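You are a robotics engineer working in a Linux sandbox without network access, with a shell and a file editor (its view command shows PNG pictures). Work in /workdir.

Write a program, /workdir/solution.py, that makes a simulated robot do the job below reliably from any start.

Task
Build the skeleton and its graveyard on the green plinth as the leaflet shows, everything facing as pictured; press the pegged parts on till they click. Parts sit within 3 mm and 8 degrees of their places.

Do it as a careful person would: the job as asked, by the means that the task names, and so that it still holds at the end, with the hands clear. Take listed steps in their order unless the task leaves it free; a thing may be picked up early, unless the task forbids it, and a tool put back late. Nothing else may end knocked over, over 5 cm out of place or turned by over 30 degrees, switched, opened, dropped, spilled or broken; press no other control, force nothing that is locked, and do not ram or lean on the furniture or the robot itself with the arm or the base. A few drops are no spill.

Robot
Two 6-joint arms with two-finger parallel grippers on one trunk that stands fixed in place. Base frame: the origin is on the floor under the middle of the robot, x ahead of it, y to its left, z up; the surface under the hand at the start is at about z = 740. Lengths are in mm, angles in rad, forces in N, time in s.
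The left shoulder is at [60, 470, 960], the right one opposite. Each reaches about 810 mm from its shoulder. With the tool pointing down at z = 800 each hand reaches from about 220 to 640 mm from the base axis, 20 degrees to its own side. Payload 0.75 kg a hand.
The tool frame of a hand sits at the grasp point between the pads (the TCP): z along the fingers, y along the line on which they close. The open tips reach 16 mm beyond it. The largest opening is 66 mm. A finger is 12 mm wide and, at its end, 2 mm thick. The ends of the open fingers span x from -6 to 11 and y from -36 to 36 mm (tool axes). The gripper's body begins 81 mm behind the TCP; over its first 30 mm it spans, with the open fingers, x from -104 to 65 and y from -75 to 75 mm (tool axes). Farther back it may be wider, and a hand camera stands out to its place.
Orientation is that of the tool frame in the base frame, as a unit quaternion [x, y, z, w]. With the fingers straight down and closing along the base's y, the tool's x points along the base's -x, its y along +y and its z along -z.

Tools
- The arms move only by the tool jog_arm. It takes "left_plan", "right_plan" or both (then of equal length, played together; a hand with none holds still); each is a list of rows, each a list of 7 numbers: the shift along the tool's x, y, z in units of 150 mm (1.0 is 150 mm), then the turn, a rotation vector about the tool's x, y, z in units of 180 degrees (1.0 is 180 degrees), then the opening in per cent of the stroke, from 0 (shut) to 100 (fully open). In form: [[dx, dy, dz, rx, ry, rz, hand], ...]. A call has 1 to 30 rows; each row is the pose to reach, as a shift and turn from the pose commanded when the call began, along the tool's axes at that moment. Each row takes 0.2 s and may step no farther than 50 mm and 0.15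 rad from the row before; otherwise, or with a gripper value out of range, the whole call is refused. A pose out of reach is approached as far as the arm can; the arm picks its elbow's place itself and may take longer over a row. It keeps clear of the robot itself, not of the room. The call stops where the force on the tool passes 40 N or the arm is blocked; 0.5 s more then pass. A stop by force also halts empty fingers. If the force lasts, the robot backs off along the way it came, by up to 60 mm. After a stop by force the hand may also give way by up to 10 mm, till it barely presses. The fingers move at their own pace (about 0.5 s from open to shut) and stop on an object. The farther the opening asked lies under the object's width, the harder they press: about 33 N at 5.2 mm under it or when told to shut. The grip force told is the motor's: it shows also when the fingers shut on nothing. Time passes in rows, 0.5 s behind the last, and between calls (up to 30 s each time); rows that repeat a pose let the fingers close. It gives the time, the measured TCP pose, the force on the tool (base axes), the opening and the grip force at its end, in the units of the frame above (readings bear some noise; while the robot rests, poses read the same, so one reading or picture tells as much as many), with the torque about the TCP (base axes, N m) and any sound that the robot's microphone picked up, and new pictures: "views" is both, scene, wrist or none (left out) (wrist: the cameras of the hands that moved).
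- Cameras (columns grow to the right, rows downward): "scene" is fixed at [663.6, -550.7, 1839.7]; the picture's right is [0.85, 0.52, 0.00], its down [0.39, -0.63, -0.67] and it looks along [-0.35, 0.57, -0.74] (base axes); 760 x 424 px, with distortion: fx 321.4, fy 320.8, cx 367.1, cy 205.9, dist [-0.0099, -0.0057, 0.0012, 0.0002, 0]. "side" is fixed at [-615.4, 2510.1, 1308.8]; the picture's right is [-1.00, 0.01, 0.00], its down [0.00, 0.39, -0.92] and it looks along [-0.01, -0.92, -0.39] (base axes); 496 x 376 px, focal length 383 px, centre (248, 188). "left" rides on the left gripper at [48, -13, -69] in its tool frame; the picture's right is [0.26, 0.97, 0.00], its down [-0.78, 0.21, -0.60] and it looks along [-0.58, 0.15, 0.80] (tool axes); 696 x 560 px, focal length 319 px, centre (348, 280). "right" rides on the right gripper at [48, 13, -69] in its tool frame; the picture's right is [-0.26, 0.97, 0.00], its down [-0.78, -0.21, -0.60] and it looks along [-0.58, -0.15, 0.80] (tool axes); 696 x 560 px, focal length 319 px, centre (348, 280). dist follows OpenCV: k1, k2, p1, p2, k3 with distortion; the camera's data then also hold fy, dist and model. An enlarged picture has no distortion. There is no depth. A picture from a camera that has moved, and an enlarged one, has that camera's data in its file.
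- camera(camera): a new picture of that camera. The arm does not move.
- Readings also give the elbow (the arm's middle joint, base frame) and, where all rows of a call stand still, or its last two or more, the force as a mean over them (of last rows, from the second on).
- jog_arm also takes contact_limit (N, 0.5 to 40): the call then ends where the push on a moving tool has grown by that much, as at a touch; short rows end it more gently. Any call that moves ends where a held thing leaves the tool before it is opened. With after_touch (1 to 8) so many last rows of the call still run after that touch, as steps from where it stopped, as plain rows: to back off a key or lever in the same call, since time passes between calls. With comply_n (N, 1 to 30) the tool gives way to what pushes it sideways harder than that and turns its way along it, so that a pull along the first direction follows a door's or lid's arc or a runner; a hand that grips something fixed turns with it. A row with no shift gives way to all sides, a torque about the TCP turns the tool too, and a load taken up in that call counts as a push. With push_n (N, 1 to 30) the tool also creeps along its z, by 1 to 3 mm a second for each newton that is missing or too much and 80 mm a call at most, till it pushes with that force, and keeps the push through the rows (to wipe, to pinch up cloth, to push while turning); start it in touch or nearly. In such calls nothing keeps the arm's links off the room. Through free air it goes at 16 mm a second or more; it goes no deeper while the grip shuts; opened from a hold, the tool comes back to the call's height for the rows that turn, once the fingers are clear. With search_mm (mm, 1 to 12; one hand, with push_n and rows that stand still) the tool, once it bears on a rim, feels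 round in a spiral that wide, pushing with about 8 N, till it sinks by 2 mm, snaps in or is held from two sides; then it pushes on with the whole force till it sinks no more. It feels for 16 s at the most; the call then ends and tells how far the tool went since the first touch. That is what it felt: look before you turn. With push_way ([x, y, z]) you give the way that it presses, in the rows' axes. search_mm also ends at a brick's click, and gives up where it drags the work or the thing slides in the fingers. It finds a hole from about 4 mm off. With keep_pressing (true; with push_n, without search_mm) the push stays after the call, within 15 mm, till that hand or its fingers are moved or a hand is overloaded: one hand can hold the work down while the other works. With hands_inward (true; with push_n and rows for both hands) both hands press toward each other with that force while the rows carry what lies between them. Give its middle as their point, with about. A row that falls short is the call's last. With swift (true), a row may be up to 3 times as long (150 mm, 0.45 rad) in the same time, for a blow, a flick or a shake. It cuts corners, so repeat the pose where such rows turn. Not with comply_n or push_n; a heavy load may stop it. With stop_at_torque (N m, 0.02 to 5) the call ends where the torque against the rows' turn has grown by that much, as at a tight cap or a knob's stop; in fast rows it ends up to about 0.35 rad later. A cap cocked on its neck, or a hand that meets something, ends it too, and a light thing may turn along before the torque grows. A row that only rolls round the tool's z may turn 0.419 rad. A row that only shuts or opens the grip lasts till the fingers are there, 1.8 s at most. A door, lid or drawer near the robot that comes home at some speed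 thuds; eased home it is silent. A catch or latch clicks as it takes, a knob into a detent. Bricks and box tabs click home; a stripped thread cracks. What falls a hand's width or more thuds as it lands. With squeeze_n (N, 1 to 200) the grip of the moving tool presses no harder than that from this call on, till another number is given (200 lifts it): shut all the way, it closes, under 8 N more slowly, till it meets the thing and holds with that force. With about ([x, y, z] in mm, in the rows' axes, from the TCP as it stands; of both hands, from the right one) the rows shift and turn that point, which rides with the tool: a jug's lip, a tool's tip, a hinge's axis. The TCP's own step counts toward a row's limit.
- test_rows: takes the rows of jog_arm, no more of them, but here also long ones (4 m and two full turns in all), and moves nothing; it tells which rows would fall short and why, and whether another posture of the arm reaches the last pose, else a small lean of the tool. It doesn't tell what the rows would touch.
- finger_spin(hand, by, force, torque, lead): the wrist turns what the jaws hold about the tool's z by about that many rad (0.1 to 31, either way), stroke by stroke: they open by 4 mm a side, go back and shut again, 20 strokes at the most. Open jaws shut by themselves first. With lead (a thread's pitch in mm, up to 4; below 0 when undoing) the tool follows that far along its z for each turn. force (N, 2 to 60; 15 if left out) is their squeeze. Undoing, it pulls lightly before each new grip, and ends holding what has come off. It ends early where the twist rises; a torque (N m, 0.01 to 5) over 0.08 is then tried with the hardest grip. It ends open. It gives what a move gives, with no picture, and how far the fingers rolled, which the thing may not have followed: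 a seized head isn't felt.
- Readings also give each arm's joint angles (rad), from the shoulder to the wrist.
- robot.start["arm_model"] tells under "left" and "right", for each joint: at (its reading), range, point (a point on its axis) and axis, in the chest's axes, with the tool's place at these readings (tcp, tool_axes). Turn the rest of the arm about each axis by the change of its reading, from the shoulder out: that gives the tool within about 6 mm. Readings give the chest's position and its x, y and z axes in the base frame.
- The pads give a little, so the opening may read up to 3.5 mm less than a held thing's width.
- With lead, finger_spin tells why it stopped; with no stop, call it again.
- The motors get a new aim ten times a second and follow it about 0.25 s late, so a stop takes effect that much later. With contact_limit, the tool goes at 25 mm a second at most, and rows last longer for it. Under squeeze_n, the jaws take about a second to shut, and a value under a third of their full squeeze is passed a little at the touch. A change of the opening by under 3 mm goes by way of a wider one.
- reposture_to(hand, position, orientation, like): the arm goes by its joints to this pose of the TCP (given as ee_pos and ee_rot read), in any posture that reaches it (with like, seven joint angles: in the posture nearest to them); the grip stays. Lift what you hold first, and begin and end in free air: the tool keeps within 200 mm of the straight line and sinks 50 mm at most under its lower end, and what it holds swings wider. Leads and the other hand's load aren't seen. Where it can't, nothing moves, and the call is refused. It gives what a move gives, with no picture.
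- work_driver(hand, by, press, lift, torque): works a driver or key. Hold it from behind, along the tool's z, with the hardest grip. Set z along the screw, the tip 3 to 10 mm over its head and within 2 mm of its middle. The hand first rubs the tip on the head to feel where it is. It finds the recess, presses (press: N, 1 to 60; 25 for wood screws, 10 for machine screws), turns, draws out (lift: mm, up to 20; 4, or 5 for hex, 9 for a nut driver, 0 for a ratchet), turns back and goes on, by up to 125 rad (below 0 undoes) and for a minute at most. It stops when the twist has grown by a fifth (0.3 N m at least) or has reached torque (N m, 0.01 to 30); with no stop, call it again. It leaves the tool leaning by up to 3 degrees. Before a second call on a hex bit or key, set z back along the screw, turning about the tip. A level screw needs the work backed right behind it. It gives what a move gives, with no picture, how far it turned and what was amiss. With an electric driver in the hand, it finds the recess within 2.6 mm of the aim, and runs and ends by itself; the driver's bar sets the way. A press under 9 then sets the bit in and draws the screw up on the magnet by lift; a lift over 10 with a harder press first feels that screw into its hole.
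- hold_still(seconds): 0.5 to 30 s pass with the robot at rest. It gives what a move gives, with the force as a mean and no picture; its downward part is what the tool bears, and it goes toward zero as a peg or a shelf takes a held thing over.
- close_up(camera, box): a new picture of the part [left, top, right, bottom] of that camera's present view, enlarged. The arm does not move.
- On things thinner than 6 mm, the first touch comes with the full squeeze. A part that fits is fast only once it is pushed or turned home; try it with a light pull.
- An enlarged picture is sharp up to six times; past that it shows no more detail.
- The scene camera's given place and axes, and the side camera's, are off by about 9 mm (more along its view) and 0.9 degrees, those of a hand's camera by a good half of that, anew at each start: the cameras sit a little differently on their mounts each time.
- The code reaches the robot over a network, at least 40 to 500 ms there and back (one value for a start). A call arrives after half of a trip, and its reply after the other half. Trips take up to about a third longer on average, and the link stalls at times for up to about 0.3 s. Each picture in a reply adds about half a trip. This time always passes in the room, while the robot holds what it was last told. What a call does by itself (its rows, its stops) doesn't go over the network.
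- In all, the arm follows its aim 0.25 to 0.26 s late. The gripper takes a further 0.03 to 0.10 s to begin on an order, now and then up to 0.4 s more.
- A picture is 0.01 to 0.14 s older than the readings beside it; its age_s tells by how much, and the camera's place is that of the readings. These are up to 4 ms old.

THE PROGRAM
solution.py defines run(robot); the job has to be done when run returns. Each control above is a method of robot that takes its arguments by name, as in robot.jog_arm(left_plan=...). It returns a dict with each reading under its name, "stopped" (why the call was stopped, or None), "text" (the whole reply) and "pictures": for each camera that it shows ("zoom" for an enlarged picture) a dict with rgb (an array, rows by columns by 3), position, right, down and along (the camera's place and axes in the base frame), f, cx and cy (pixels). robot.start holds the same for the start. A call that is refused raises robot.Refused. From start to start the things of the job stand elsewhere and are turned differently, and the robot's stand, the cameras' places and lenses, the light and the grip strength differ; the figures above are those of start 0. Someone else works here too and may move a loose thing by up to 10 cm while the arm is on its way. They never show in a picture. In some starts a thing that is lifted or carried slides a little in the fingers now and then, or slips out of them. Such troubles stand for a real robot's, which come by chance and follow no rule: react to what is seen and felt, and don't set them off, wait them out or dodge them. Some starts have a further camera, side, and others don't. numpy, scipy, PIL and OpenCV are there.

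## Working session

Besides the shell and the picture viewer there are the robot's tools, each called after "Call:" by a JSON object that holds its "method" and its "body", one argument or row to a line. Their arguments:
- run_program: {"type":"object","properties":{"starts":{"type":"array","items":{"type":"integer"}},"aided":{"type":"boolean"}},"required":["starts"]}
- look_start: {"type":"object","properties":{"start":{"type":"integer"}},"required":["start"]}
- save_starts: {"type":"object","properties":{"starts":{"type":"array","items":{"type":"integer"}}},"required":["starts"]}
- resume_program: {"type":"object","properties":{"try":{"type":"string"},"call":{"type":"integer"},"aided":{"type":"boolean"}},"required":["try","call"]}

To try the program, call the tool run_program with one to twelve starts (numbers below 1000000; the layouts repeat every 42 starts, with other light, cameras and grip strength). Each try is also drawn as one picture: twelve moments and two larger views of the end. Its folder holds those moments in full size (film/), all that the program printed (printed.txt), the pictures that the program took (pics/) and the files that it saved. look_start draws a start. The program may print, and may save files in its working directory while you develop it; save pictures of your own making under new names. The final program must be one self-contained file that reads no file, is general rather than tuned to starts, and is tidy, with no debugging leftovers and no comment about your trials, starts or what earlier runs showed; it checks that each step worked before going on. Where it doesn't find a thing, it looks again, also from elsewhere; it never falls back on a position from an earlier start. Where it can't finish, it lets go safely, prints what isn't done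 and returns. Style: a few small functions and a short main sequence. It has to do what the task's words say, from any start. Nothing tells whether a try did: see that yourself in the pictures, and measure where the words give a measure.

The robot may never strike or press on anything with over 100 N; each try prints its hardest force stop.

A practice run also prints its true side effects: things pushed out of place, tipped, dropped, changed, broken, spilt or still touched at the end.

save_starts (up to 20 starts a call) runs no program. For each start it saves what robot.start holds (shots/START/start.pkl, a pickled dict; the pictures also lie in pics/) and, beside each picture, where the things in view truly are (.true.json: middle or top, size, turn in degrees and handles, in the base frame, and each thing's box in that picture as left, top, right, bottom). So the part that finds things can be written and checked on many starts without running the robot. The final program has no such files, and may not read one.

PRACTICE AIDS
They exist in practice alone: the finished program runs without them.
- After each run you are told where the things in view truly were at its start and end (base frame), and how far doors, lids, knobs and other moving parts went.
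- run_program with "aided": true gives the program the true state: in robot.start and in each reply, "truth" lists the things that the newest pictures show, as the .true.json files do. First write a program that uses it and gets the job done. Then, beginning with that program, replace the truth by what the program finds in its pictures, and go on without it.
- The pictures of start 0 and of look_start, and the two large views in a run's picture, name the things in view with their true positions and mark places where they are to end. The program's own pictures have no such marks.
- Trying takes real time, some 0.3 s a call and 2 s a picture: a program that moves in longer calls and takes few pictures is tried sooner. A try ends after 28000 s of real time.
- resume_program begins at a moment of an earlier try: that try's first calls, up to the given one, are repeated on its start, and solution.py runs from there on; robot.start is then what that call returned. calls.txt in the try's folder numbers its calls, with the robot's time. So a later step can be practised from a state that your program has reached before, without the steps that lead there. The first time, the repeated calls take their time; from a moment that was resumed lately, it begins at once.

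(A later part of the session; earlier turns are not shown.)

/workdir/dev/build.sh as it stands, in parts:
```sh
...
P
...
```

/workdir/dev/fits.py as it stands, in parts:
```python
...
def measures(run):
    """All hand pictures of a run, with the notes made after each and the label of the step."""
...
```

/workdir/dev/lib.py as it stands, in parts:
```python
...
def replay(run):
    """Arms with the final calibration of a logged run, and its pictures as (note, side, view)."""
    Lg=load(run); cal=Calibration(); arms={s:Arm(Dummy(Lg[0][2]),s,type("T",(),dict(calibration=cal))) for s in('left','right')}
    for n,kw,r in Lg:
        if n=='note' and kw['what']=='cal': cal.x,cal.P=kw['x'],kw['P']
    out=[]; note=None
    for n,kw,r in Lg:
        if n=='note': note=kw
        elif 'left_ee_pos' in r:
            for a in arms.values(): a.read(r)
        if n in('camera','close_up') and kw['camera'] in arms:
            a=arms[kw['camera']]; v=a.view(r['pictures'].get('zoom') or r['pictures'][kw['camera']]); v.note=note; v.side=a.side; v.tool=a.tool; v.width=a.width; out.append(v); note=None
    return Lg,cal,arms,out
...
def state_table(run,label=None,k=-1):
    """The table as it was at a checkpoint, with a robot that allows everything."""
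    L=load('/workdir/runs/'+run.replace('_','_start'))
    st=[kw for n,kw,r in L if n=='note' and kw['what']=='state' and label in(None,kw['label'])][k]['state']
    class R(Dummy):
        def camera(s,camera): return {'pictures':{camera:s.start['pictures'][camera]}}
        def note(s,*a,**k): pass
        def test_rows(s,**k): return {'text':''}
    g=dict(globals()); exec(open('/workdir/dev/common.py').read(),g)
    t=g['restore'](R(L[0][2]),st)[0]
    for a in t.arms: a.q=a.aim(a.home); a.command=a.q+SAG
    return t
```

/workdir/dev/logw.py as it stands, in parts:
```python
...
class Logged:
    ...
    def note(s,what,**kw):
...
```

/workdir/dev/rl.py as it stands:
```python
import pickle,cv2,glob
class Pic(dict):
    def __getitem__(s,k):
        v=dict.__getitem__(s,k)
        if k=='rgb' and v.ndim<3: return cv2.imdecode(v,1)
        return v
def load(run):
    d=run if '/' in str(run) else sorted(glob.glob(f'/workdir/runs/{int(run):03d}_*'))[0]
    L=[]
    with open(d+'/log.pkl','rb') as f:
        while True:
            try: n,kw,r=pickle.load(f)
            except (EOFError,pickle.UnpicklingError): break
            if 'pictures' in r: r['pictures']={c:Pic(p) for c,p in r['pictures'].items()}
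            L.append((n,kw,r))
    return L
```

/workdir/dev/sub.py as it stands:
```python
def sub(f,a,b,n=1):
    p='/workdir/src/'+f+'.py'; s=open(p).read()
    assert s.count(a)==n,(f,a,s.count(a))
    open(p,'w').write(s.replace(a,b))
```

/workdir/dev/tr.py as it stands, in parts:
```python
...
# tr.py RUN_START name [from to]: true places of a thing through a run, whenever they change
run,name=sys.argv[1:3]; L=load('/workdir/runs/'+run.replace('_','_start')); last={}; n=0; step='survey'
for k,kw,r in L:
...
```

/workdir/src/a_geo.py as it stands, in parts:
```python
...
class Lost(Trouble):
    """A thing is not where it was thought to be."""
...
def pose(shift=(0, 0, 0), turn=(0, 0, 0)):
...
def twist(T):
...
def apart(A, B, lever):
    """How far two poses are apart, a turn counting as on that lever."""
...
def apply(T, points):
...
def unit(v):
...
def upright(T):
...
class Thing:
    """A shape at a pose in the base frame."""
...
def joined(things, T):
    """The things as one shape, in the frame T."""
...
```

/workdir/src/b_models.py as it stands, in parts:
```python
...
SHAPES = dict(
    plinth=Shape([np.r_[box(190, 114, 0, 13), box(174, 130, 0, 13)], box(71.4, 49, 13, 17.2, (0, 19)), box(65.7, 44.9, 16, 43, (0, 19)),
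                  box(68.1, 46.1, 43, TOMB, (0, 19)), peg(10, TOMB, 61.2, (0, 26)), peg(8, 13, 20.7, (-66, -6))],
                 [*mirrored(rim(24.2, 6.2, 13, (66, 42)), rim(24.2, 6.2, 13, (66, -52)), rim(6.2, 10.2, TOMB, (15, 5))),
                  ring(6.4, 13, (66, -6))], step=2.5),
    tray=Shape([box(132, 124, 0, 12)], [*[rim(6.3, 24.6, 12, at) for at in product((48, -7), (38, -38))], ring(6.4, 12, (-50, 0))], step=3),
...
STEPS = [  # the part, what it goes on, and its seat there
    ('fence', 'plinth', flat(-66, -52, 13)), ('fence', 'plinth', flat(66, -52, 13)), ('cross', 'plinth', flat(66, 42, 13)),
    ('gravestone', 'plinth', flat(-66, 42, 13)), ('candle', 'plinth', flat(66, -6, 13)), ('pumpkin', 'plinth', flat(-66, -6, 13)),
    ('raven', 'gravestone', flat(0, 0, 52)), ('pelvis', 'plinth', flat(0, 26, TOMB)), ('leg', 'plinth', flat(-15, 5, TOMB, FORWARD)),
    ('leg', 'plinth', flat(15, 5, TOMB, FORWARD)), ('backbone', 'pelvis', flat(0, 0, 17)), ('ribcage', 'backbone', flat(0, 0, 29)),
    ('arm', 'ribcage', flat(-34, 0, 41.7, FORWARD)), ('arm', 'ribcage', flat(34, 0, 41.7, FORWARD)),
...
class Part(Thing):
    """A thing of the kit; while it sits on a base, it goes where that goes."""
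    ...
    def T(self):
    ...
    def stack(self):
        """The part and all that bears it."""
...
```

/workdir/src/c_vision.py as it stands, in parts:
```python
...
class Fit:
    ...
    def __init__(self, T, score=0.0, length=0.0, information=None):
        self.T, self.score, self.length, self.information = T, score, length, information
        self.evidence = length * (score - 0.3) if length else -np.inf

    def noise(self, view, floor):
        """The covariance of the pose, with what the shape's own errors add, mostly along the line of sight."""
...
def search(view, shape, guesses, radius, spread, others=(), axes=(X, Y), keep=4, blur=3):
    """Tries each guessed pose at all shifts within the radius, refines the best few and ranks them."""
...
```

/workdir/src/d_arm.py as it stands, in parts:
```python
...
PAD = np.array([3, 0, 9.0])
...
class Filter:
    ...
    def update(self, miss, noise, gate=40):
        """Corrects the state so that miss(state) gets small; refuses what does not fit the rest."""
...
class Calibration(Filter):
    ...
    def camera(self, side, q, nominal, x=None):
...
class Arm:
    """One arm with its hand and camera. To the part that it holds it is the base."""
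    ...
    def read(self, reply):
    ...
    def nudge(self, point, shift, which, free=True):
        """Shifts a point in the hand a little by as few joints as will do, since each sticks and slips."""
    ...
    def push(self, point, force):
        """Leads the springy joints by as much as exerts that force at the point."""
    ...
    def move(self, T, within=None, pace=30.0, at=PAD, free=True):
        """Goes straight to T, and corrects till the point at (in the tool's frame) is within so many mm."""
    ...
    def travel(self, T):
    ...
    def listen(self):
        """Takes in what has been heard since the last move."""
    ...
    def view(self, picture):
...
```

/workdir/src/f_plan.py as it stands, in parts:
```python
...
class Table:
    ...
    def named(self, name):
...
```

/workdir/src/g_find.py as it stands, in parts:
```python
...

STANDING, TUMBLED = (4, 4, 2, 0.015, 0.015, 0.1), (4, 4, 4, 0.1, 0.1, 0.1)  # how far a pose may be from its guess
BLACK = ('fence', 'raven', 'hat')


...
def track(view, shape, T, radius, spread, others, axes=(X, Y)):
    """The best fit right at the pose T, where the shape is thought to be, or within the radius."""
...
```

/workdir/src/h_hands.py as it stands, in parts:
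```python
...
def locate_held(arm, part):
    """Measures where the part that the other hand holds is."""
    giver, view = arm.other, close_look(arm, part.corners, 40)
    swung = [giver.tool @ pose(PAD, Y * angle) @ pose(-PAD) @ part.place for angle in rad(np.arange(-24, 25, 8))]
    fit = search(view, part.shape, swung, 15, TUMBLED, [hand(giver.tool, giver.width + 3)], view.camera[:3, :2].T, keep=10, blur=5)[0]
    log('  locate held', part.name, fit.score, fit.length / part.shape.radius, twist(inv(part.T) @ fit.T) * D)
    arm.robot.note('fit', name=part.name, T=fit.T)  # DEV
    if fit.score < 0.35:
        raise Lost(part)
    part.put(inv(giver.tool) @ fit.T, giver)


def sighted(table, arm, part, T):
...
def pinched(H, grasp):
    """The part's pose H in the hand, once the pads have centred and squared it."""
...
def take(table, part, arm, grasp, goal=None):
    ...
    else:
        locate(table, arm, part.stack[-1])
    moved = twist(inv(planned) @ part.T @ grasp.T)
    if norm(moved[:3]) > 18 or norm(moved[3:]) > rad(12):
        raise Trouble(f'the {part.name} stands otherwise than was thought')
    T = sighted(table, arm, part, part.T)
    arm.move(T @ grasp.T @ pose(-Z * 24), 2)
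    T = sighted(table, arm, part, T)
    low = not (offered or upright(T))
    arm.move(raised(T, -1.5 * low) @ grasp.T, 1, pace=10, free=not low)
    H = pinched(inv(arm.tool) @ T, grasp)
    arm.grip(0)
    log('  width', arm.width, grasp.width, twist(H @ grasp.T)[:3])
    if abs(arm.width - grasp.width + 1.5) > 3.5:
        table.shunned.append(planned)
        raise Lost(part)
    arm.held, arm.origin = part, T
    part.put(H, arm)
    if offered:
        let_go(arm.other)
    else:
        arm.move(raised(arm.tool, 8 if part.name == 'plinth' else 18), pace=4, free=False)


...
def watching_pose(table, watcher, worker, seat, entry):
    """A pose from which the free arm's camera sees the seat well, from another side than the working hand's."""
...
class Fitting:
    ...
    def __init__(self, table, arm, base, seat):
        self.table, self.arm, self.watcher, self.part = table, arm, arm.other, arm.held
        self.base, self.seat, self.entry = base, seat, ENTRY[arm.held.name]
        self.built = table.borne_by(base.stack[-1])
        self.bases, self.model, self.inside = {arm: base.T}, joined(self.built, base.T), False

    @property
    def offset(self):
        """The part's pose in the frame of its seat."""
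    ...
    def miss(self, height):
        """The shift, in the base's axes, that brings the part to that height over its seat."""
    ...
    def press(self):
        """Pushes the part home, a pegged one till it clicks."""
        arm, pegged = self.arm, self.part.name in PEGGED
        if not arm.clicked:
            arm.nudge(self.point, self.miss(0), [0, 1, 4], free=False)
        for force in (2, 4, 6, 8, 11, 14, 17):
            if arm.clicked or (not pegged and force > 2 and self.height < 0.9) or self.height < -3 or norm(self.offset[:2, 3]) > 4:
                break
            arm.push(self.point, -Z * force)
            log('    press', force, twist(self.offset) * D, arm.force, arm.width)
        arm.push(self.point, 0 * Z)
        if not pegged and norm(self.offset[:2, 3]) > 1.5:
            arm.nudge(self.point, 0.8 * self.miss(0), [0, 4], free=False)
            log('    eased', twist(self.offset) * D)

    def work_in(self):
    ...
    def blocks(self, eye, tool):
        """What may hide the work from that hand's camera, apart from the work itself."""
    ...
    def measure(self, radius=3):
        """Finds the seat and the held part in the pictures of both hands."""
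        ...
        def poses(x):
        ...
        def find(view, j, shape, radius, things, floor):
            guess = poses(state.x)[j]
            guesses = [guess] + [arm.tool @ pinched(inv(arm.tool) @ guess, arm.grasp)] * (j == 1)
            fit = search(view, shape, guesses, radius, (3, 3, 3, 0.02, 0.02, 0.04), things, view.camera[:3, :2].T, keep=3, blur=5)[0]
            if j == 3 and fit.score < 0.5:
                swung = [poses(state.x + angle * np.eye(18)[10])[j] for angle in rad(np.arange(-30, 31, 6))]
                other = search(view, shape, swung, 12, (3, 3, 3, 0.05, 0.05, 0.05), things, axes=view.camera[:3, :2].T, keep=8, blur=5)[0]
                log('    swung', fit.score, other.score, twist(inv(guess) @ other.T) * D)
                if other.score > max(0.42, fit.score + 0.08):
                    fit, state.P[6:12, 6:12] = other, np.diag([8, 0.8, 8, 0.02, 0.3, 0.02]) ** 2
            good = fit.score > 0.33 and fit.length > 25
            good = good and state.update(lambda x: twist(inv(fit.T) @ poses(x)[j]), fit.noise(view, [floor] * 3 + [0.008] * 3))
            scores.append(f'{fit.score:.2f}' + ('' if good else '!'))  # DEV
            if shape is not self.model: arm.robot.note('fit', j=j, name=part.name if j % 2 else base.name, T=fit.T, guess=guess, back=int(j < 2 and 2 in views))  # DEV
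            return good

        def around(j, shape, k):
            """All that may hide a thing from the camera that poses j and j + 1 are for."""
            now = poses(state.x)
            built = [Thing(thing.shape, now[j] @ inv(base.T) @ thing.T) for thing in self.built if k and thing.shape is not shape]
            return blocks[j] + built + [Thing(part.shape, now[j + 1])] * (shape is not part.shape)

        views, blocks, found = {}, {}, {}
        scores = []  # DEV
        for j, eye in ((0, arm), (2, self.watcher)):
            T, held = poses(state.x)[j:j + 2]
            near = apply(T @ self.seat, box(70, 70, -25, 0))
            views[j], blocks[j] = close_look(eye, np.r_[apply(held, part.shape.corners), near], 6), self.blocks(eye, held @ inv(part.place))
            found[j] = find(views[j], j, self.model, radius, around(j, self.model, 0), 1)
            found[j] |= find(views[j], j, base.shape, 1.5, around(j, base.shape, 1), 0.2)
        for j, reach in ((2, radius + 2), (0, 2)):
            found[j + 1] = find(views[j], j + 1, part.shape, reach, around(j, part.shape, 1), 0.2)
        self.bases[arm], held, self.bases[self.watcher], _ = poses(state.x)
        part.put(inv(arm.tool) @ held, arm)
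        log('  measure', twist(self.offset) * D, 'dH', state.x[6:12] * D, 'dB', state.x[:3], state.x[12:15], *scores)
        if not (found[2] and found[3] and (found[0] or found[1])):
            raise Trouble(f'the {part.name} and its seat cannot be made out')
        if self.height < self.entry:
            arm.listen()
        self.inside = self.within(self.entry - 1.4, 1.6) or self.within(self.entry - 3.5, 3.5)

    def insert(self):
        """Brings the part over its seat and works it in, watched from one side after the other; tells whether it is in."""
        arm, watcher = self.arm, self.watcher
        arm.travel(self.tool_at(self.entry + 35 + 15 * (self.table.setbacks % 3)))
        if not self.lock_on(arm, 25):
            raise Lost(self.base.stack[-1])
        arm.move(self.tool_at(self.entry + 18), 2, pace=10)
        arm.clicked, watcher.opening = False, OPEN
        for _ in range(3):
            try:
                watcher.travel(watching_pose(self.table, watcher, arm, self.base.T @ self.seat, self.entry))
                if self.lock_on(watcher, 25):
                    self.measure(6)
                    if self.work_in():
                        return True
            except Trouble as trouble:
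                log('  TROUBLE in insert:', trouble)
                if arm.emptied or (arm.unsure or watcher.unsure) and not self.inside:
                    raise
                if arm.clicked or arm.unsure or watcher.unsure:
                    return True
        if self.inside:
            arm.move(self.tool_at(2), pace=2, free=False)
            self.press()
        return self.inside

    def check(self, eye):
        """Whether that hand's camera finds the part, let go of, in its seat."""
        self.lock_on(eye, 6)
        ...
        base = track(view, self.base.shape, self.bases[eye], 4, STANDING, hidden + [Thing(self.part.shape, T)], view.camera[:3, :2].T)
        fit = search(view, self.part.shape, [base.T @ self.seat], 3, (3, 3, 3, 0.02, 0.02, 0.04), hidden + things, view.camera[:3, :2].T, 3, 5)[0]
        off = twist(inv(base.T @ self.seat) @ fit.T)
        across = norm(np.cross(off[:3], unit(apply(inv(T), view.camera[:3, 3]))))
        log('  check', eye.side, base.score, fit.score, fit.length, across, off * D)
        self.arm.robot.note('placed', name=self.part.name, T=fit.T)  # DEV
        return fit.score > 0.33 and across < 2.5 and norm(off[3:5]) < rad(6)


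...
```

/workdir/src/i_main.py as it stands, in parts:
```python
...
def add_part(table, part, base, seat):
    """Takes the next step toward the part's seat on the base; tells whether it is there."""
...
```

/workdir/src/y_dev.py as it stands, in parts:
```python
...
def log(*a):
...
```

```bash
cd /workdir/dev; export OMP_NUM_THREADS=1; python tr.py 040_132 leg | tail -12; cat > t63.py <<'E'
from fits import *
for run in sys.argv[1:]:
    d='/workdir/runs/'+run.replace('_','_start'); V=measures(d)
    st=[kw for n,kw,r in load(d) if n=='note' and kw['what']=='state'][-1]['state']
    th=[Part(n,T) for n,T,_ in st[3]]
    for t,(_,_,b) in zip(th,st[3]):
        if b is not None: t.base=th[b]
    pl=th[0]; built=[pl]; order=[]
    for name,base,seat in STEPS:
        b=[t for t in built if t.name==base][0]; built.append(Part(name,seat,b))
    for i,v in enumerate(V):
        for n in v.notes:
            if n['what']=='placed' and n['name'] in('leg','arm','fence','raven','skull'):
                v.free; w=v._v; S=SHAPES[n['name']]
                k=min((k for k,t in enumerate(built) if t.name==n['name']),key=lambda k:norm(built[k].T[:3,3]-n['T'][:3,3]))
                sh=pose(n['T'][:3,3]-built[k].T[:3,3]); things=[Thing(t.shape,sh@t.T) for t in built[:k]]
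                sp=(3,3,3,.02,.02,.04); ax=w.camera[:3,:2].T
                a=search(w,S,[n['T']],3,sp,things,ax,3,5)[0]; b=track(w,S,n['T'],12,(4,4,4,.05,.05,.08),things,ax)
                off=twist(inv(n['T'])@b.T); across=norm(np.cross(off[:3],unit(apply(inv(n['T']),w.camera[:3,3]))))
                print(run,n['name'],i,v.side,f'{a.score:.2f}/{a.length:.0f} wide {b.score:.2f}/{b.length:.0f} across {across:.1f}',(off*D).round(1))
E
time (python t63.py 040_132 040_135 040_141 040_145 040_154 040_155 > /tmp/a.txt & python t63.py 040_157 040_159 040_161 040_163 040_166 040_167 > /tmp/b.txt; wait); cat /tmp/a.txt /tmp/b.txt | awk '$9>1.0 || $1=="040_132"'; cat /tmp/a.txt /tmp/b.txt | wc -l; grep -h check ../runs/040_*/out.txt | awk '$4<0.45 || $6>1.8' | cut -c1-100
```

```text
872 leg jog_arm  ((276.0, -25.0, 799.0), 180.0, 2)
876 leg jog_arm  ((274.0, -26.0, 799.0), 180.0, 2)
880 leg jog_arm  ((274.0, -25.0, 795.0), 179.0, 2)
881 leg jog_arm  ((274.0, -24.0, 791.0), 179.0, 2)
888 leg jog_arm  ((273.0, -25.0, 791.0), -180.0, 1)
892 leg jog_arm  ((272.0, -26.0, 790.0), -179.0, 2)
898 leg jog_arm  ((278.0, -26.0, 786.0), -178.0, 12)
951 backbone jog_arm  ((278.0, -28.0, 786.0), -178.0, 12)
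951 backbone jog_arm  ((281.0, 9.0, 781.0), -180.0, 0)
1013 ribcage jog_arm  ((280.0, 10.0, 781.0), 180.0, 0)
1205 skull jog_arm  ((276.0, -24.0, 786.0), -177.0, 12)
1205 skull jog_arm  ((278.0, 13.0, 781.0), -180.0, 0)
040_132 fence 90 left 0.68/505 wide 0.68/504 across 0.1 [-0.5  0.3 -0.3  0.   0.1  0. ]
040_132 fence 115 left 0.82/433 wide 0.82/433 across 0.1 [ 1.   0.  -0.3  0.   0.  -0. ]
040_132 raven 199 left 0.60/132 wide 0.63/130 across 0.1 [-0.   0.3  0.   0.8  0.1 -0. ]
040_132 leg 229 right 0.66/198 wide 0.66/201 across 0.1 [-0.1  0.3  0.1  0.1 -0.   0.4]
040_132 leg 273 right 0.26/146 wide 0.27/140 across 6.6 [-1.7  5.9 -2.4  0.7  0.5  4.4]
040_132 leg 275 left 0.34/95 wide 0.44/94 across 9.6 [-1.6  9.3  3.4 -0.8 -0.9 -1.9]
040_132 leg 277 right 0.31/154 wide 0.36/156 across 10.6 [-6.1  8.1  4.5 -0.7 -0.5 -0.4]
040_132 arm 322 right 0.38/134 wide 0.41/148 across 3.6 [ 0.6 -1.4  3.3 -0.2  1.7  3.4]
040_132 arm 324 left 0.67/50 wide 0.70/48 across 0.3 [-0.3  0.6 -2.2  0.9  0.5 -0.6]
040_132 arm 345 right 0.32/175 wide 0.41/164 across 1.6 [-0.8  1.7 -0.5 -1.1  1.3 -2.8]
040_132 arm 347 left 0.47/155 wide 0.45/152 across 0.1 [ 0.7  0.2  0.7 -0.2  0.4 -0.1]
040_132 skull 362 right 0.52/247 wide 0.54/246 across 0.3 [-1.2 -0.2 -0.1 -0.1  0.9  3.5]
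040_141 arm 276 right 0.39/105 wide 0.38/108 across 1.4 [ 0.1  0.7  1.7 -0.1  1.5 -0.2]
040_154 arm 327 left 0.45/204 wide 0.59/212 across 1.3 [-0.6 -3.3  2.4  0.3  2.1  0.3]
040_154 arm 342 left 0.41/120 wide 0.40/127 across 1.4 [-0.8 -0.   1.3  0.5  0.7 -2. ]
040_155 arm 297 right 0.62/227 wide 0.64/228 across 1.4 [ 0.6  2.3  2.3  0.9  2.  -0.2]
040_157 arm 308 left 0.60/227 wide 0.66/231 across 1.4 [-0.1 -3.1  2.7 -0.7  2.2  0.3]
040_159 arm 318 right 0.53/185 wide 0.56/185 across 1.6 [-1.4  2.6  2.8  0.8  2.2 -0.5]
040_161 arm 297 right 0.53/224 wide 0.58/226 across 1.3 [ 0.6  2.1  2.  -0.4  2.3 -0.4]
040_163 fence 117 left 0.77/430 wide 0.72/491 across 10.9 [ 1.2 -0.4 11.1 -1.9 -0.8  0.4]
040_163 arm 302 left 0.67/228 wide 0.68/227 across 1.4 [-0.1 -2.7  2.5 -0.6  2.1 -0.2]
040_163 arm 317 left 0.34/116 wide 0.35/126 across 3.6 [ 2.3  2.3  2.3  0.   1.  -2.5]
040_166 arm 290 left 0.64/223 wide 0.66/223 across 1.3 [ 0.  -1.8  2.  -0.3  2.1 -0.2]
040_166 arm 305 left 0.34/112 wide 0.33/132 across 3.6 [ 2.1  1.8  2.5  1.  -0.4 -1.3]
040_167 arm 279 right 0.34/118 wide 0.34/120 across 3.3 [ 2.  -2.   2.2 -0.9  0.9  3.2]
040_167 arm 294 right 0.53/193 wide 0.56/192 across 1.4 [-0.2  2.9  2.5 -0.1  2.4 -1.6]
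102
  check right 0.45 0.18 155.92 3.23 [-1.3  2.9 -0.8  0.3  0.2  1. ]
  check left 0.67 0.31 89.3 1.92 [-0.8 -1.6 -0.9 -0.   0.1  1.2]
  check right 0.43 0.41 109.42 1.74 [ 0.6 -1.7 -0.2  0.7  0.   1.4]
  check right 0.56 0.44 311.8 0.12 [-1.3 -0.1 -0.4 -0.1 -0.   0.4]
  check right 0.61 0.36 112.82 3.0 [-0.2  1.3 -2.7  0.   0.2 -0.9]
  check right 0.64 0.31 174.0 0.72 [0.5 0.4 0.4 0.2 0.3 0.9]
  check right 0.62 0.37 159.47 1.37 [ 0.3  0.2 -1.4 -0.8  0.8  0.8]
  check right 0.54 0.4 76.69 2.24 [-1.3  2.1 -1.6 -0.1  0.7 -0.4]
  check right 0.6 0.38 167.27 0.52 [-0.1  1.  -0.1  0.   1.3  0.7]
  check right 0.52 0.43 303.05 0.2 [-1.6  0.1 -0.3 -0.   0.5  0.4]
  check right 0.59 0.34 176.22 0.49 [-0.8  1.7  0.9 -0.3  1.   1.2]
  check left 0.54 0.43 246.54 0.98 [-3.5  1.1  1.7 -1.  -0.4  0.3]
  check left 0.69 0.42 195.41 0.55 [ 0.3  0.4 -0.7  0.2  1.4 -1. ]
  check left 0.58 0.41 92.89 2.26 [ 0.1 -1.1 -2.  -0.1  0.5  0. ]
  check right 0.57 0.58 110.7 4.12 [-1.  -0.1 -4.7 -0.3 -0.1 -0.8]
  check right 0.7 0.44 207.41 0.71 [-0.2  0.6 -0.5 -0.2  1.   1.1]
  check left 0.72 0.44 204.79 0.91 [ 0.5  0.3 -0.9  0.3  1.  -1.2]
  check left 0.61 0.39 110.68 1.66 [ 1.3  0.3  1.1  0.  -0.  -0.4]
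  check right 0.65 0.42 163.78 0.85 [ 0.2  0.3 -0.8 -0.8  1.4  0.5]
  check right 0.56 0.43 205.44 0.68 [-0.2  0.5 -0.5 -0.1  0.8  1.4]
  check left 0.79 0.74 430.02 3.01 [-0.7 -0.2 -2.9  0.2 -0.2 -0.7]
  check left 0.7 0.44 204.36 0.88 [ 0.4  0.  -0.8  0.4  1.1 -1.1]
  check left 0.63 0.36 85.26 2.32 [-0.8 -1.5 -1.6 -0.2  0.3  0.4]
  check left 0.68 0.45 395.92 1.9 [-0.2 -1.8 -1.1  0.8  0.  -0. ]
  check left 0.63 0.34 87.89 2.04 [-0.8 -1.3 -1.4  0.   0.4  0.5]
  check right 0.62 0.34 80.22 2.12 [-1.   1.3 -1.5 -0.1  0.4 -1. ]
  check right 0.64 0.38 169.2 0.55 [-0.1 -0.1 -0.6 -0.5  1.2  2.1]
real	0m28.713s
user	0m53.976s
sys	0m1.112s
```

```bash
cd /workdir; awk '/===== RAVEN/{p=1} /===== PELVIS/{p=0} p' runs/040_start159/out.txt | cut -c1-330 | head -40; grep -B6 -A8 STOP runs/040_start145/out.txt | cut -c1-330; awk '/===== SKULL/{p=1} /===== HAT/{p=0} p' runs/040_start163/out.txt | cut -c1-200
```

```text
===== RAVEN call 630 real 2274
   refused row 29: the arm would meet the robot's body; short by 4.0 mm and 0.0 r
   refused row 30: the arm would meet the robot's body; short by 4.0 mm and 0.0 r
   refused row 30: the arm would meet the robot's body; short by 4.0 mm and 0.0 r
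   refused row 29: the arm would meet the robot's body; short by 4.0 mm and 0.0 r
   refused row 30: the arm would meet the robot's body; short by 4.0 mm and 0.0 r
   refused row 30: the arm would meet the robot's body; short by 4.0 mm and 0.0 r
  plan raven right cost 4.15 lean 20.0 20.0 w 15 from [ 229.5 -362.2] goal [ 333.  -220.8  740.    -0.    -0.   -90. ]
  locate raven 0.63 3.77 [ 0.4  1.1 -0.3 -0.2 -0.2  0.4]
  sighted raven 0.54 [ 0.2 -0.1 -0.3 -0.1 -0.1  0. ]
  sighted raven 0.5 [ 0.2 -0.2 -0.3 -0.  -0.2 -0.1]
STOP None [ 0.2 -1.2  2.4  0.7  0.5 -2.6] [-1.7 -0.4  1.4] right hand out of reach, approached as far as the arm can: row 2 (row 2: the arm would meet the robot's body; short by 3.0 mm and 0.0 rad) | right joints allow a turn about the tool's z of: [3.316, -0.524]
TROUBLE Trouble('the arm could not get there')
  plan raven right cost 4.15 lean 20.0 20.0 w 15 from [ 228.4 -362.7] goal [ 333.  -220.8  740.    -0.    -0.   -90. ]
  locate raven 0.63 3.95 [ 0.1 -0.2 -0.1 -0.1 -0.4 -0.3]
  sighted raven 0.54 [ 0.2 -0.  -0.2 -0.  -0.2  0.1]
  sighted raven 0.51 [ 0.2  0.1 -0.  -0.1 -0.1  0. ]
STOP None [ 0.2 -1.2  2.4  0.8  0.5 -2.6] [ 1.8 -0.2  3.3] right hand out of reach, approached as far as the arm can: row 1 (row 1: the arm would meet the robot's body; short by 4.0 mm and 0.017 rad) | right joints allow a turn about the tool's z of: [3.316, -0.524]
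TROUBLE Trouble('the arm could not get there')
  plan skull right cost 1.07 lean 0.0 0.0 w 39 from [ 293.6 -320.1] goal [ 413.6 -212.1  740.    -0.    -0.   -90. ]
  locate skull 0.7 5.66 [-0.5  1.2  1.7 -0.4 -0.2  0.2]
  sighted skull 0.65 [ 0.  -0.4  1.5 -0.3 -0.1 -0.1]
  sighted skull 0.61 [-0.2 -0.1  0.9  0.2 -0.1  0.2]
  width 38.6 39 [-0.5  0.   0. ]
  set down [-0.5 -0.3 -0.2 -0.2  0.   0.2]
  plan raven right cost 3.36 lean 20.0 20.0 w 15 from [ 228.6 -362.7] goal [ 285.  -364.8  740.    -0.    -0.   -90. ]
  locate raven 0.65 4.09 [-0.2  0.1  0.3  0.1 -0.6 -0.2]
  sighted raven 0.56 [ 0.1 -0.  -0.1  0.  -0.3  0.2]
  sighted raven 0.5 [ 0.6 -0.1 -0.  -0.1 -0.2 -0.1]
STOP None [ 0.2 -1.2  2.4  0.8  0.5 -2.6] [0.1 1.  3.2] right hand out of reach, approached as far as the arm can: row 3 (row 3: the arm would meet the robot's body; short by 3.0 mm and 0.0 rad) | right joints allow a turn about the tool's z of: [3.316, -0.349]
TROUBLE Trouble('the arm could not get there')
  plan raven right cost 3.37 lean 20.0 20.0 w 15 from [ 228.7 -362.9] goal [ 285.  -364.8  740.    -0.    -0.   -90. ]
  locate raven 0.63 3.85 [ 0.5 -0.  -0.3 -0.1 -0.2  0.3]
  sighted raven 0.53 [ 0.3 -0.1 -0.3 -0.  -0.2  0.1]
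  sighted raven 0.51 [-0.3 -0.1  0.2 -0.  -0.4 -0.4]
  width 13.9 15 [ 0.7  0.  -0.1]
  set down [ 0.6  0.8 -0.6  0.1 -0.2 -0.2]
  plan raven right cost 3.4 lean 10.0 10.0 w 15 from [ 285.  -364.8] goal [344.1  58.2 805.    0.    0.  -88.8]
  locate raven 0.6 3.34 [ 1.4  1.7  1.1 -0.3 -0.1 -1.8]
  sighted raven 0.51 [-0.2  0.   0.8 -0.2  0.1 -0.3]
  check left 0.54 0.43 246.54 0.98 [-3.5  1.1  1.7 -1.  -0.4  0.3]
===== HAT call 1216 real 4170
  plan hat right cost 1.26 lean 10.0 10.0 w 26 from [ 234.7 -329.6] goal [315.2   2.3 942.7   0.    0.   91.7]
  locate hat 0.67 6.74 [-0.8 -0.   0.2  0.   0.9  1. ]
  sighted hat 0.61 [-0.3 -0.   0.4  0.6  0.5  0.5]
  sighted hat 0.69 [-0.3 -0.3  1.8  0.  -0.8  0.7]
STOP None [ 0.8 -1.1  2.3 -0.2  0.5 -0.4] [ 0.2 -0.7  2.9] right hand out of reach, approached as far as the arm can: row 1 (row 1: the arm would meet the robot's body; short by 6.0 mm and 0.017 rad) | right joints allow a turn about the tool's z of: [0.0, -2.443]
TROUBLE Trouble('the arm could not get there')
  plan hat right cost 1.26 lean 10.0 10.0 w 26 from [ 234.2 -329.7] goal [315.2   2.3 942.7   0.    0.   91.7]
  locate hat 0.74 6.14 [-0.1  0.2  0.4  0.7 -0.4 -1.1]
  sighted hat 0.62 [ 0.   0.1  0.4  0.7 -0.4 -0.6]
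  sighted hat 0.7 [-0.4 -0.4  1.7 -0.  -0.1  0.5]
  width 25.2 26 [-0.1  0.   0.6]
  lock right 0.63 1848.21 [-1.  -0.9 -0.1 -0.1 -0.1  0.6]
  watch 0.58 210 [-0.2 -0.9 -0.3] [-0.4 -0.9  1.6 -1.4  1.5  0.1]
===== SKULL call 1178 real 3741
  plan skull right cost 0.0 lean 0.0 0.0 w 39 from [ 322.6 -269.1] goal [329.4  -2.8 883.3   0.    0.  -88.8]
  locate skull 0.69 5.32 [-0.5  0.6  1.4 -0.4 -0.1  0.4]
  sighted skull 0.64 [-0.  -0.6  1.3 -0.5 -0.  -0.1]
  sighted skull 0.62 [-0.1  0.1  0.9  0.2 -0.   0.1]
  width 38.6 39 [-0.2  0.  -0.2]
  lock right 0.65 1845.29 [ 0.9  0.   0.1  0.1  0.1 -0.3]
  watch 0.33 270 [-0.2 -0.9 -0.3] [-0.3 -0.8  1.4 -1.3  1.6  0.6]
  lock left 0.64 3781.9 [ 0.2 -0.7  1.  -0.1 -0.2 -0.1]
  measure [-0.9 -0.6 25.9  0.1  0.3  0.1] dH [ 0.6  0.2 -0.1 -0.1  0.3 -0.2] dB [-0.1  0.2  0.6] [ 0.2 -0.2 -0.3] 0.66 0.68 0.53 0.65 0.54 0.55
    aimed 0 [-0.2 -0.1  9.5] 0.33
  measure [-0.3  0.1  9.7 -0.2  0.3  0.2] dH [-0.3 -0.2 -0.1 -0.1 -0.  -0.3] dB [ 0.2  0.1 -0.1] [ 0.1  0.  -0. ] 0.64 0.64 0.50 0.58 0.50 0.53
    aimed 0 [-0.3  0.1  9.7] 0.14
    dip 0 [ 0.7 -0.8  6.9]
    dip 4 [ 0.3 -0.6  6.8]
    dip 6 [ 0.6 -0.8  6.9]
    dip 8 [-0.5  0.   6.6]
  measure [ 0.5  1.4  1.6 -0.3 -0.3  0.6] dH [-1.7 -0.5  2.6  0.3 -0.  -0.3] dB [-0.3  0.2  2.4] [ 0.5 -0.8 -0.2] 0.63 0.62 0.49 0.57 0.53 0.43
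      | heard: snap
    aimed 2 [-0.1  0.4  8.1] 0.29
    swung 0.32 0.37 [ 1.4  2.9  6.5  4.9 -0.7  0.9]
  measure [ 0.9 -0.9  7.7  0.2  0.6  1.3] dH [ 1.6  0.2 -1.4 -0.2 -1.  -0.4] dB [-0.9  1.1  1.9] [0. 0. 0.] 0.37 0.49 0.26! 0.29! 0.32! 0.49
  TROUBLE in insert: the skull and its seat cannot be made out
  lock left 0.61 3477.64 [-1.4  4.4  0.3 -0.4 -0.  -0.4]
  check left 0.6 0.51 243.92 1.01 [-2.2  1.6  1.1 -0.6  0.2 -0.7]
```

```bash
cd /workdir/dev; cat > _e.py <<'E'
from sub import sub
# a grasp whose last approach fails is shunned
sub('h_hands', """    low = not (offered or upright(T))
    arm.move(""", """    low = not (offered or upright(T))
    table.shunned.append(planned)
    arm.move(""")
sub('h_hands', """        table.shunned.append(planned)
        raise Lost(part)
    arm.held, arm.origin = part, T
""", """        raise Lost(part)
    table.shunned.pop()
    arm.held, arm.origin = part, T
""")
# pressing
sub('h_hands', """        for force in (2, 4, 6, 8, 11, 14, 17):
""", """        for force in (2, 4, 6, 8, 11) + (14, 17) * pegged:
""")
sub('h_hands', """        arm.push(self.point, 0 * Z)
        if not pegged and norm(self.offset[:2, 3]) > 1.5:
            arm.nudge(self.point, 0.8 * self.miss(0), [0, 4], free=False)
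            log('    eased', twist(self.offset) * D)
""", """        arm.push(self.point, -Z * (0 if pegged else 1.5))
        log('    relaxed', twist(self.offset) * D)
""")
sub('h_hands', '''"""Pushes the part home, a pegged one till it clicks."""''', '''"""Pushes the part home: a pegged one till it clicks, while any other is kept lightly pressed."""''')
# anchored grip
sub('h_hands', """        self.bases, self.model, self.inside = {arm: base.T}, joined(self.built, base.T), False
""", """        self.bases, self.model, self.inside = {arm: base.T}, joined(self.built, base.T), False
        self.anchor = self.part.place  # the part's pose in the hand that each measurement starts from
""")
sub('h_hands', """pose(-PAD) @ part.place
            return own, held""", """pose(-PAD) @ self.anchor
            return own, held""")
sub('h_hands', """            guesses = [guess] + [arm.tool @ pinched(inv(arm.tool) @ guess, arm.grasp)] * (j == 1)
            fit = search(view, shape, guesses, radius, (3, 3, 3, 0.02, 0.02, 0.04), things, view.camera[:3, :2].T, keep=3, blur=5)[0]
""", """            also = {1: [arm.tool @ pinched(inv(arm.tool) @ guess, arm.grasp)], 3: [guess @ inv(self.anchor) @ part.place]}
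            fits = search(view, shape, [guess, *also.get(j, [])], radius, SEATED, things, view.camera[:3, :2].T, keep=3, blur=5)
            fit = max(fits, key=lambda fit: fit.convincing)
""")
sub('h_hands', """            good = fit.score > 0.33 and fit.length > 25
            good = good and state.update(""", """                    slipped.append(j)
            good = fit.convincing and state.update(""")
sub('h_hands', """        views, blocks, found = {}, {}, {}
""", """        views, blocks, found, slipped, start = {}, {}, {}, [], arm.tool
""")
sub('h_hands', """        for j, reach in ((2, radius + 2), (0, 2)):
""", """        if self.height < self.entry + 1.5:
            arm.listen()
            if apart(start, arm.tool, 50) > 1:
                log('  crept', twist(inv(start) @ arm.tool) * D)
                return self.measure(radius + 1)
        for j, reach in ((2, radius + 2), (0, 2)):
""")
sub('h_hands', """        if self.height < self.entry:
            arm.listen()
        self.inside""", """        self.anchor = part.place if slipped else self.anchor
        self.inside""")
sub('h_hands', """                    self.measure(6)
""", """                    self.measure(6)
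                    self.anchor = self.part.place
""")
sub('h_hands', """                watcher.travel(watching_pose(self.table, watcher, arm, self.base.T @ self.seat, self.entry))
""", """                watcher.travel(watching_pose(self.table, watcher, arm, self.base.T @ self.seat, self.entry))
""")
sub('c_vision', """        self.evidence = length * (score - 0.3) if length else -np.inf
""", """        self.evidence = length * (score - 0.3) if length else -np.inf
        self.convincing = length > 12 and score > np.interp(length, (30, 90), (0.52, 0.33))
""")
sub('g_find', """STANDING, TUMBLED = (4, 4, 2, 0.015, 0.015, 0.1), (4, 4, 4, 0.1, 0.1, 0.1)  # how far a pose may be from its guess
""", """# how far a pose may be from its guess
STANDING, SEATED, TUMBLED = (4, 4, 2, 0.015, 0.015, 0.1), (3, 3, 3, 0.02, 0.02, 0.04), (4, 4, 4, 0.1, 0.1, 0.1)
""")
# check
sub('h_hands', """        fit = search(view, self.part.shape, [base.T @ self.seat], 3, (3, 3, 3, 0.02, 0.02, 0.04), hidden + things, view.camera[:3, :2].T, 3, 5)[0]
        off = twist(inv(base.T @ self.seat) @ fit.T)
        across = norm(np.cross(off[:3], unit(apply(inv(T), view.camera[:3, 3]))))
        log('  check', eye.side, base.score, fit.score, fit.length, across, off * D)
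        self.arm.robot.note('placed', name=self.part.name, T=fit.T)  # DEV
        return fit.score > 0.33 and across < 2.5 and norm(off[3:5]) < rad(6)
""", """        T, axes = base.T @ self.seat, view.camera[:3, :2].T
        near = search(view, self.part.shape, [T], 3, SEATED, hidden + things, axes, keep=3, blur=5)[0]
        far = track(view, self.part.shape, T, 12, (4, 4, 4, 0.05, 0.05, 0.08), hidden + things, axes)
        near_by, far_by = (norm(np.cross((fit.T - T)[:3, 3], unit((view.camera - T)[:3, 3]))) for fit in (near, far))
        log('  check', eye.side, base.score, near.score, near.length, near_by, twist(inv(T) @ near.T) * D, 'far', far.score, far.length, far_by)
        self.arm.robot.note('placed', name=self.part.name, T=near.T)  # DEV
        return near.score > 0.33 and near_by < 2.5 and upright(inv(T) @ near.T) and (far_by < 5 or far.score < near.score)
""")
E
python _e.py; cd ..; sed -n '/def measure(self/,/def insert/p' src/h_hands.py
```

```text
    def measure(self, radius=3):
        """Finds the seat and the held part in the pictures of both hands."""
        arm, part, base = self.arm, self.part, self.base
        loose = np.array([radius / 2] * 3 + [0.015, 0.015, 0.03])
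        state = Filter(np.r_[loose, 2, 0.8, 2, 0.02, 0.06, 0.02, loose])

        def poses(x):
            own, far = nudged(self.bases[arm], x), nudged(self.bases[self.watcher], x[12:])
            held = arm.tool @ nudged(pose(PAD), x[6:]) @ pose(-PAD) @ self.anchor
            return own, held, far, far @ inv(own) @ held

        def find(view, j, shape, radius, things, floor):
            guess = poses(state.x)[j]
            also = {1: [arm.tool @ pinched(inv(arm.tool) @ guess, arm.grasp)], 3: [guess @ inv(self.anchor) @ part.place]}
            fits = search(view, shape, [guess, *also.get(j, [])], radius, SEATED, things, view.camera[:3, :2].T, keep=3, blur=5)
            fit = max(fits, key=lambda fit: fit.convincing)
            if j == 3 and fit.score < 0.5:
                swung = [poses(state.x + angle * np.eye(18)[10])[j] for angle in rad(np.arange(-30, 31, 6))]
                other = search(view, shape, swung, 12, (3, 3, 3, 0.05, 0.05, 0.05), things, axes=view.camera[:3, :2].T, keep=8, blur=5)[0]
                log('    swung', fit.score, other.score, twist(inv(guess) @ other.T) * D)
                if other.score > max(0.42, fit.score + 0.08):
                    fit, state.P[6:12, 6:12] = other, np.diag([8, 0.8, 8, 0.02, 0.3, 0.02]) ** 2
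                    slipped.append(j)
            good = fit.convincing and state.update(lambda x: twist(inv(fit.T) @ poses(x)[j]), fit.noise(view, [floor] * 3 + [0.008] * 3))
            scores.append(f'{fit.score:.2f}' + ('' if good else '!'))  # DEV
            if shape is not self.model: arm.robot.note('fit', j=j, name=part.name if j % 2 else base.name, T=fit.T, guess=guess, back=int(j < 2 and 2 in views))  # DEV
            return good

        def around(j, shape, k):
            """All that may hide a thing from the camera that poses j and j + 1 are for."""
            now = poses(state.x)
            built = [Thing(thing.shape, now[j] @ inv(base.T) @ thing.T) for thing in self.built if k and thing.shape is not shape]
            return blocks[j] + built + [Thing(part.shape, now[j + 1])] * (shape is not part.shape)

        views, blocks, found, slipped, start = {}, {}, {}, [], arm.tool
        scores = []  # DEV
        for j, eye in ((0, arm), (2, self.watcher)):
            T, held = poses(state.x)[j:j + 2]
            near = apply(T @ self.seat, box(70, 70, -25, 0))
            views[j], blocks[j] = close_look(eye, np.r_[apply(held, part.shape.corners), near], 6), self.blocks(eye, held @ inv(part.place))
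            found[j] = find(views[j], j, self.model, radius, around(j, self.model, 0), 1)
            found[j] |= find(views[j], j, base.shape, 1.5, around(j, base.shape, 1), 0.2)
        if self.height < self.entry + 1.5:
            arm.listen()
            if apart(start, arm.tool, 50) > 1:
                log('  crept', twist(inv(start) @ arm.tool) * D)
                return self.measure(radius + 1)
        for j, reach in ((2, radius + 2), (0, 2)):
            found[j + 1] = find(views[j], j + 1, part.shape, reach, around(j, part.shape, 1), 0.2)
        self.bases[arm], held, self.bases[self.watcher], _ = poses(state.x)
        part.put(inv(arm.tool) @ held, arm)
        log('  measure', twist(self.offset) * D, 'dH', state.x[6:12] * D, 'dB', state.x[:3], state.x[12:15], *scores)
        if not (found[2] and found[3] and (found[0] or found[1])):
            raise Trouble(f'the {part.name} and its seat cannot be made out')
        self.anchor = part.place if slipped else self.anchor
        self.inside = self.within(self.entry - 1.4, 1.6) or self.within(self.entry - 3.5, 3.5)

    def insert(self):
```

```bash
cd /workdir/dev; cat > _e.py <<'E'
from sub import sub
sub('h_hands', """            also = {1: [arm.tool @ pinched(inv(arm.tool) @ guess, arm.grasp)], 3: [guess @ inv(self.anchor) @ part.place]}
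            fits = search(view, shape, [guess, *also.get(j, [])], radius, SEATED, things, view.camera[:3, :2].T, keep=3, blur=5)
""", """            guesses = {1: [guess, arm.tool @ pinched(inv(arm.tool) @ guess, arm.grasp)], 3: [guess @ inv(self.anchor) @ part.place]}
            fits = search(view, shape, guesses.get(j, [guess]), radius, SEATED, things, view.camera[:3, :2].T, keep=3, blur=5)
""")
sub('h_hands', """                    slipped.append(j)
""", "")
sub('h_hands', """views, blocks, found, slipped, start = {}, {}, {}, [], arm.tool""", """views, blocks, found, start = {}, {}, {}, arm.tool""")
sub('h_hands', """            return good

""", """            return good * fit.length

""")
sub('h_hands', "found[j] |= find(", "found[j] += find(")
sub('h_hands', "self.blocks(eye, held @ inv(part.place))", "self.blocks(eye, held @ inv(self.anchor))")
sub('h_hands', """        self.anchor = part.place if slipped else self.anchor
""", """        if found[1] > 40 or apart(self.anchor, part.place, 40) > 5:
            self.anchor = part.place
""")
sub('h_hands', """        def find(view, j, shape, radius, things, floor):
""", """        def find(view, j, shape, radius, things, floor):
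            \"\"\"Corrects the state by the shape at pose j; gives the length of the edges that served.\"\"\"
""")
sub('h_hands', """        def poses(x):
""", """        def poses(x):
            \"\"\"The base and the held part as the working hand's camera finds them, and both as the watcher's does.\"\"\"
""")
sub('h_hands', "# the part's pose in the hand that each measurement starts from", "# the pose in the hand that was last made sure of")
E
python _e.py; cd ..; dev/build.sh dev/m10.py; python dev/lint.py; cat dev/t45.py
```

```text
2076 solution.py
undefined set()
unused {'true_pose', 'run'}
from lib import *
from lay import truth
import lib,time
# dry run of the planner over all layouts
NAMES={'raven':'raven','pumpkin':'grinning pumpkin','pelvis':'pelvis','backbone':'backbone','ribcage':'ribcage','skull':'grinning skull','hat':'top hat'}
out=[]
def _log(*a):
    if a[0]=='  plan' and a[4]>9: out.append(f'[{a[1][:3]} {a[4]:.0f}]')
lib.log=_log
def table_for(s):
    if '_' in s:
        t=state_table(s,k=0); return t,[]
    s=int(s); t=state_table('035_16',k=0); T=truth(s)+truth(s+42)+truth(s+84)
    g=lambda n:[x for x in T if x['name']==n and -640<x['centre'][1]<520 and x['centre'][0]<680]
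    st=np.array(g('gravestone')[0]['centre']); d=np.array([st[0]-486,st[1]+260]).round(-1)
    t.lay_out(t.mat+d-[50,0])
    put=lambda n,x:t.named(n)[0].put(flat(*x['centre'][:2],TABLE,rad(x['yaw']))@pose(-SHAPES[n].middle*[1,1,0]))
    put('plinth',g('graveyard plinth')[0])
    for n in('tray','rack'): t.named(n)[0].put(pose(np.r_[d-[50,0],0])@t.named(n)[0].T)
    L=g('leg bone')+g('arm bone')
    if len(L)>=2:
        leg=max(g('leg bone'),key=lambda x:x['centre'][1]); 
        if len({round(x['centre'][1]) for x in g('leg bone')})==2: t.named('rack')[0].put(flat(leg['centre'][0]+31.8,leg['centre'][1]-56.5,TABLE))
    miss=[]
    for n,N in NAMES.items():
        if g(N): put(n,g(N)[0])
        else: miss.append(n); t.named(n)[0].put(flat(400,900,TABLE))
    return t,miss
def fake_take(table,part,arm,grasp,goal=None): fake_take.last=part,grasp; fake_take.done=goal is not None
def fake_set(table,arm,goal):
    part,g=fake_take.last; out.append(f'{part.name[:3]}>'+('' if g.cost<3 else f'(w{g.width})')); part.put(goal)
lib.take,lib.set_down=fake_take,fake_set
def dry(t,miss=()):
    out.clear()
    try:
        for k in range(12):
            if bring_plinth(t): break
        for name,base,seat in STEPS:
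            part=next(p for p in t.named(name) if p.stack[-1].name!='plinth'); base=t.named(base)[0]; fake_take.done=False
            for k in range(8):
                if name in miss or fake_take.done: break
                fetch(t,part,part.alike(base.T@seat))
            else: out.append('LOOP '+name)
            part.put(seat,base)
    except Trouble as e: out.append('FAIL '+str(e))
    return out
if __name__=='__main__':
  for s in sys.argv[1:]:
    t,miss=table_for(s); t0=time.time()
    print(s,*dry(t,miss),round(time.time()-t0),flush=True)
```

```bash
cd /workdir/dev; export OMP_NUM_THREADS=1; cat > t64.py <<'E'
from lib import *
import lib
# open-loop replay of one step of a logged run through the present code
run,label,which=sys.argv[1],sys.argv[2],int(sys.argv[3])
L=load('/workdir/runs/'+run.replace('_','_start'))
k0=[k for k,(n,kw,r) in enumerate(L) if n=='note' and kw['what']=='state' and kw['label']==label][which]
last=[r for n,kw,r in L[:k0] if 'left_ee_pos' in r][-1]
class R:
    Refused=KeyError
    def __init__(s): s.k=k0; s.last=last; s.start=dict(last,pictures=L[0][2]['pictures']); s.boot=True
    def note(s,*a,**k): pass
    def test_rows(s,**k): return {'text':''}
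    def nxt(s):
        k=s.k
        while L[k][0] in('note','test_rows'): k+=1
        return k
    def jog_arm(s,**kw):
        k=s.nxt(); side=[x for x in kw if x.endswith('_plan')][0]
        if L[k][0]=='jog_arm' and side in L[k][1]: s.k=k+1; s.last=L[k][2]
        return s.last
    def close_up(s,camera,box):
        while not(L[s.k][0]=='close_up' and L[s.k][1]['camera']==camera):
            if 'left_ee_pos' in L[s.k][2]:
                s.last=L[s.k][2]
                for a in table.arms: a.read(s.last)
            s.k+=1
        s.k+=1; return L[s.k-1][2]
    def camera(s,camera): return {'pictures':{camera:s.start['pictures'][camera]}}
lib.said=lambda r:''
g=dict(vars(lib)); exec(open('/workdir/dev/common.py').read(),g)
table,todo=g['restore'](R(),L[k0][1]['state'])
name,base,seat=todo[0]
part=next(p for p in table.named(name) if p.stack[-1].name!='plinth')
_f=Arm.follow
def follow(s,path,free=True):
    try: _f(s,path,False)
    except Trouble: pass
Arm.follow=follow
for _ in range(2): print(add_part(table,part,table.named(base)[0],seat))
E
timeout 300 python t64.py 040_132 leg 0 2>&1 | cut -c1-200 | head -50
```

```text
  plan leg left cost 7.94 lean 15.0 15.0 w 8 from [540.2   77.32] goal [308.87   5.73 793.3    0.     0.   179.99]
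  locate rack 0.65 8.37 [ 1.06 -0.64  0.46  0.17 -0.8  -0.09]
  sighted leg 0.54 [-0.37 -0.13  0.62 -0.31  0.3   0.48]
  sighted leg 0.67 [-0.22 -0.56  1.38 -0.05 -0.11 -0.11]
  width 6.8 8 [ 0.34  0.   -0.03]
False
  lock left 0.72 1908.87 [-0.7  -1.42 -0.48  0.15 -0.12  0.2 ]
  watch 1.19 270 [ 0.    0.95 -0.31] [ 0.34 -0.9   1.94  1.48  1.2  -1.45]
  lock right 0.66 2086.54 [ 1.3   0.4  -0.66 -0.13 -0.18 -0.03]
  measure [ 0.02 -0.74 26.86 -0.    0.08  0.54] dH [-0.63  0.15  0.23 -0.08  0.11 -0.2 ] dB [-0.16  0.07  0.19] [-0.13 -0.01  0.09] 0.64 0.87 0.57 0.72 0.60 0.41!
    aimed 5 [-0.57  1.36 13.63] 0.04
  measure [-0.81  2.02 13.24  0.69  0.06 -0.29] dH [ 0.28  0.85  0.34 -0.23  0.01  0.02] dB [0.27 0.11 0.14] [-0.24  0.03 -0.08] 0.64 0.89 0.57 0.72 0.60 0.69
    aimed 2 [ 0.39 -1.57  2.5 ] 0.49
    dip 0 [ 0.39 -1.57  2.5 ]
  measure [ 0.38 -0.68  2.11 -0.28 -0.03  0.17] dH [-0.19  0.07  0.48 -0.41  0.34 -0.34] dB [-1.59 -0.38 -0.25] [-0.61  0.24  0.13] 0.66 0.85 0.56 0.73 0.64 0.60!
    press 2 [ 0.28 -0.64  0.06 -0.06 -0.28  0.25] [ 2.3 -2.8  4.2] 6.8
    relaxed [ 0.5  -0.6   0.25 -0.16 -0.38  0.39]
  measure [ 0.45 -0.13  0.27 -0.09 -0.46  0.53] dH [-0.3   0.04  0.68 -0.33  0.38 -0.38] dB [-0.51 -0.12 -0.07] [-0.6  -0.41 -0.09] 0.67 0.86 0.56 0.72 0.66 0.85!
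  lock right 0.65 2163.72 [-0.31 -0.01 -0.38 -0.02 -0.13 -0.08]
  check right 0.51 0.65 212.01 0.66 [-0.05  0.36  0.84  0.48  0.3   1.2 ] far 0.65 207.46 0.75
True
```

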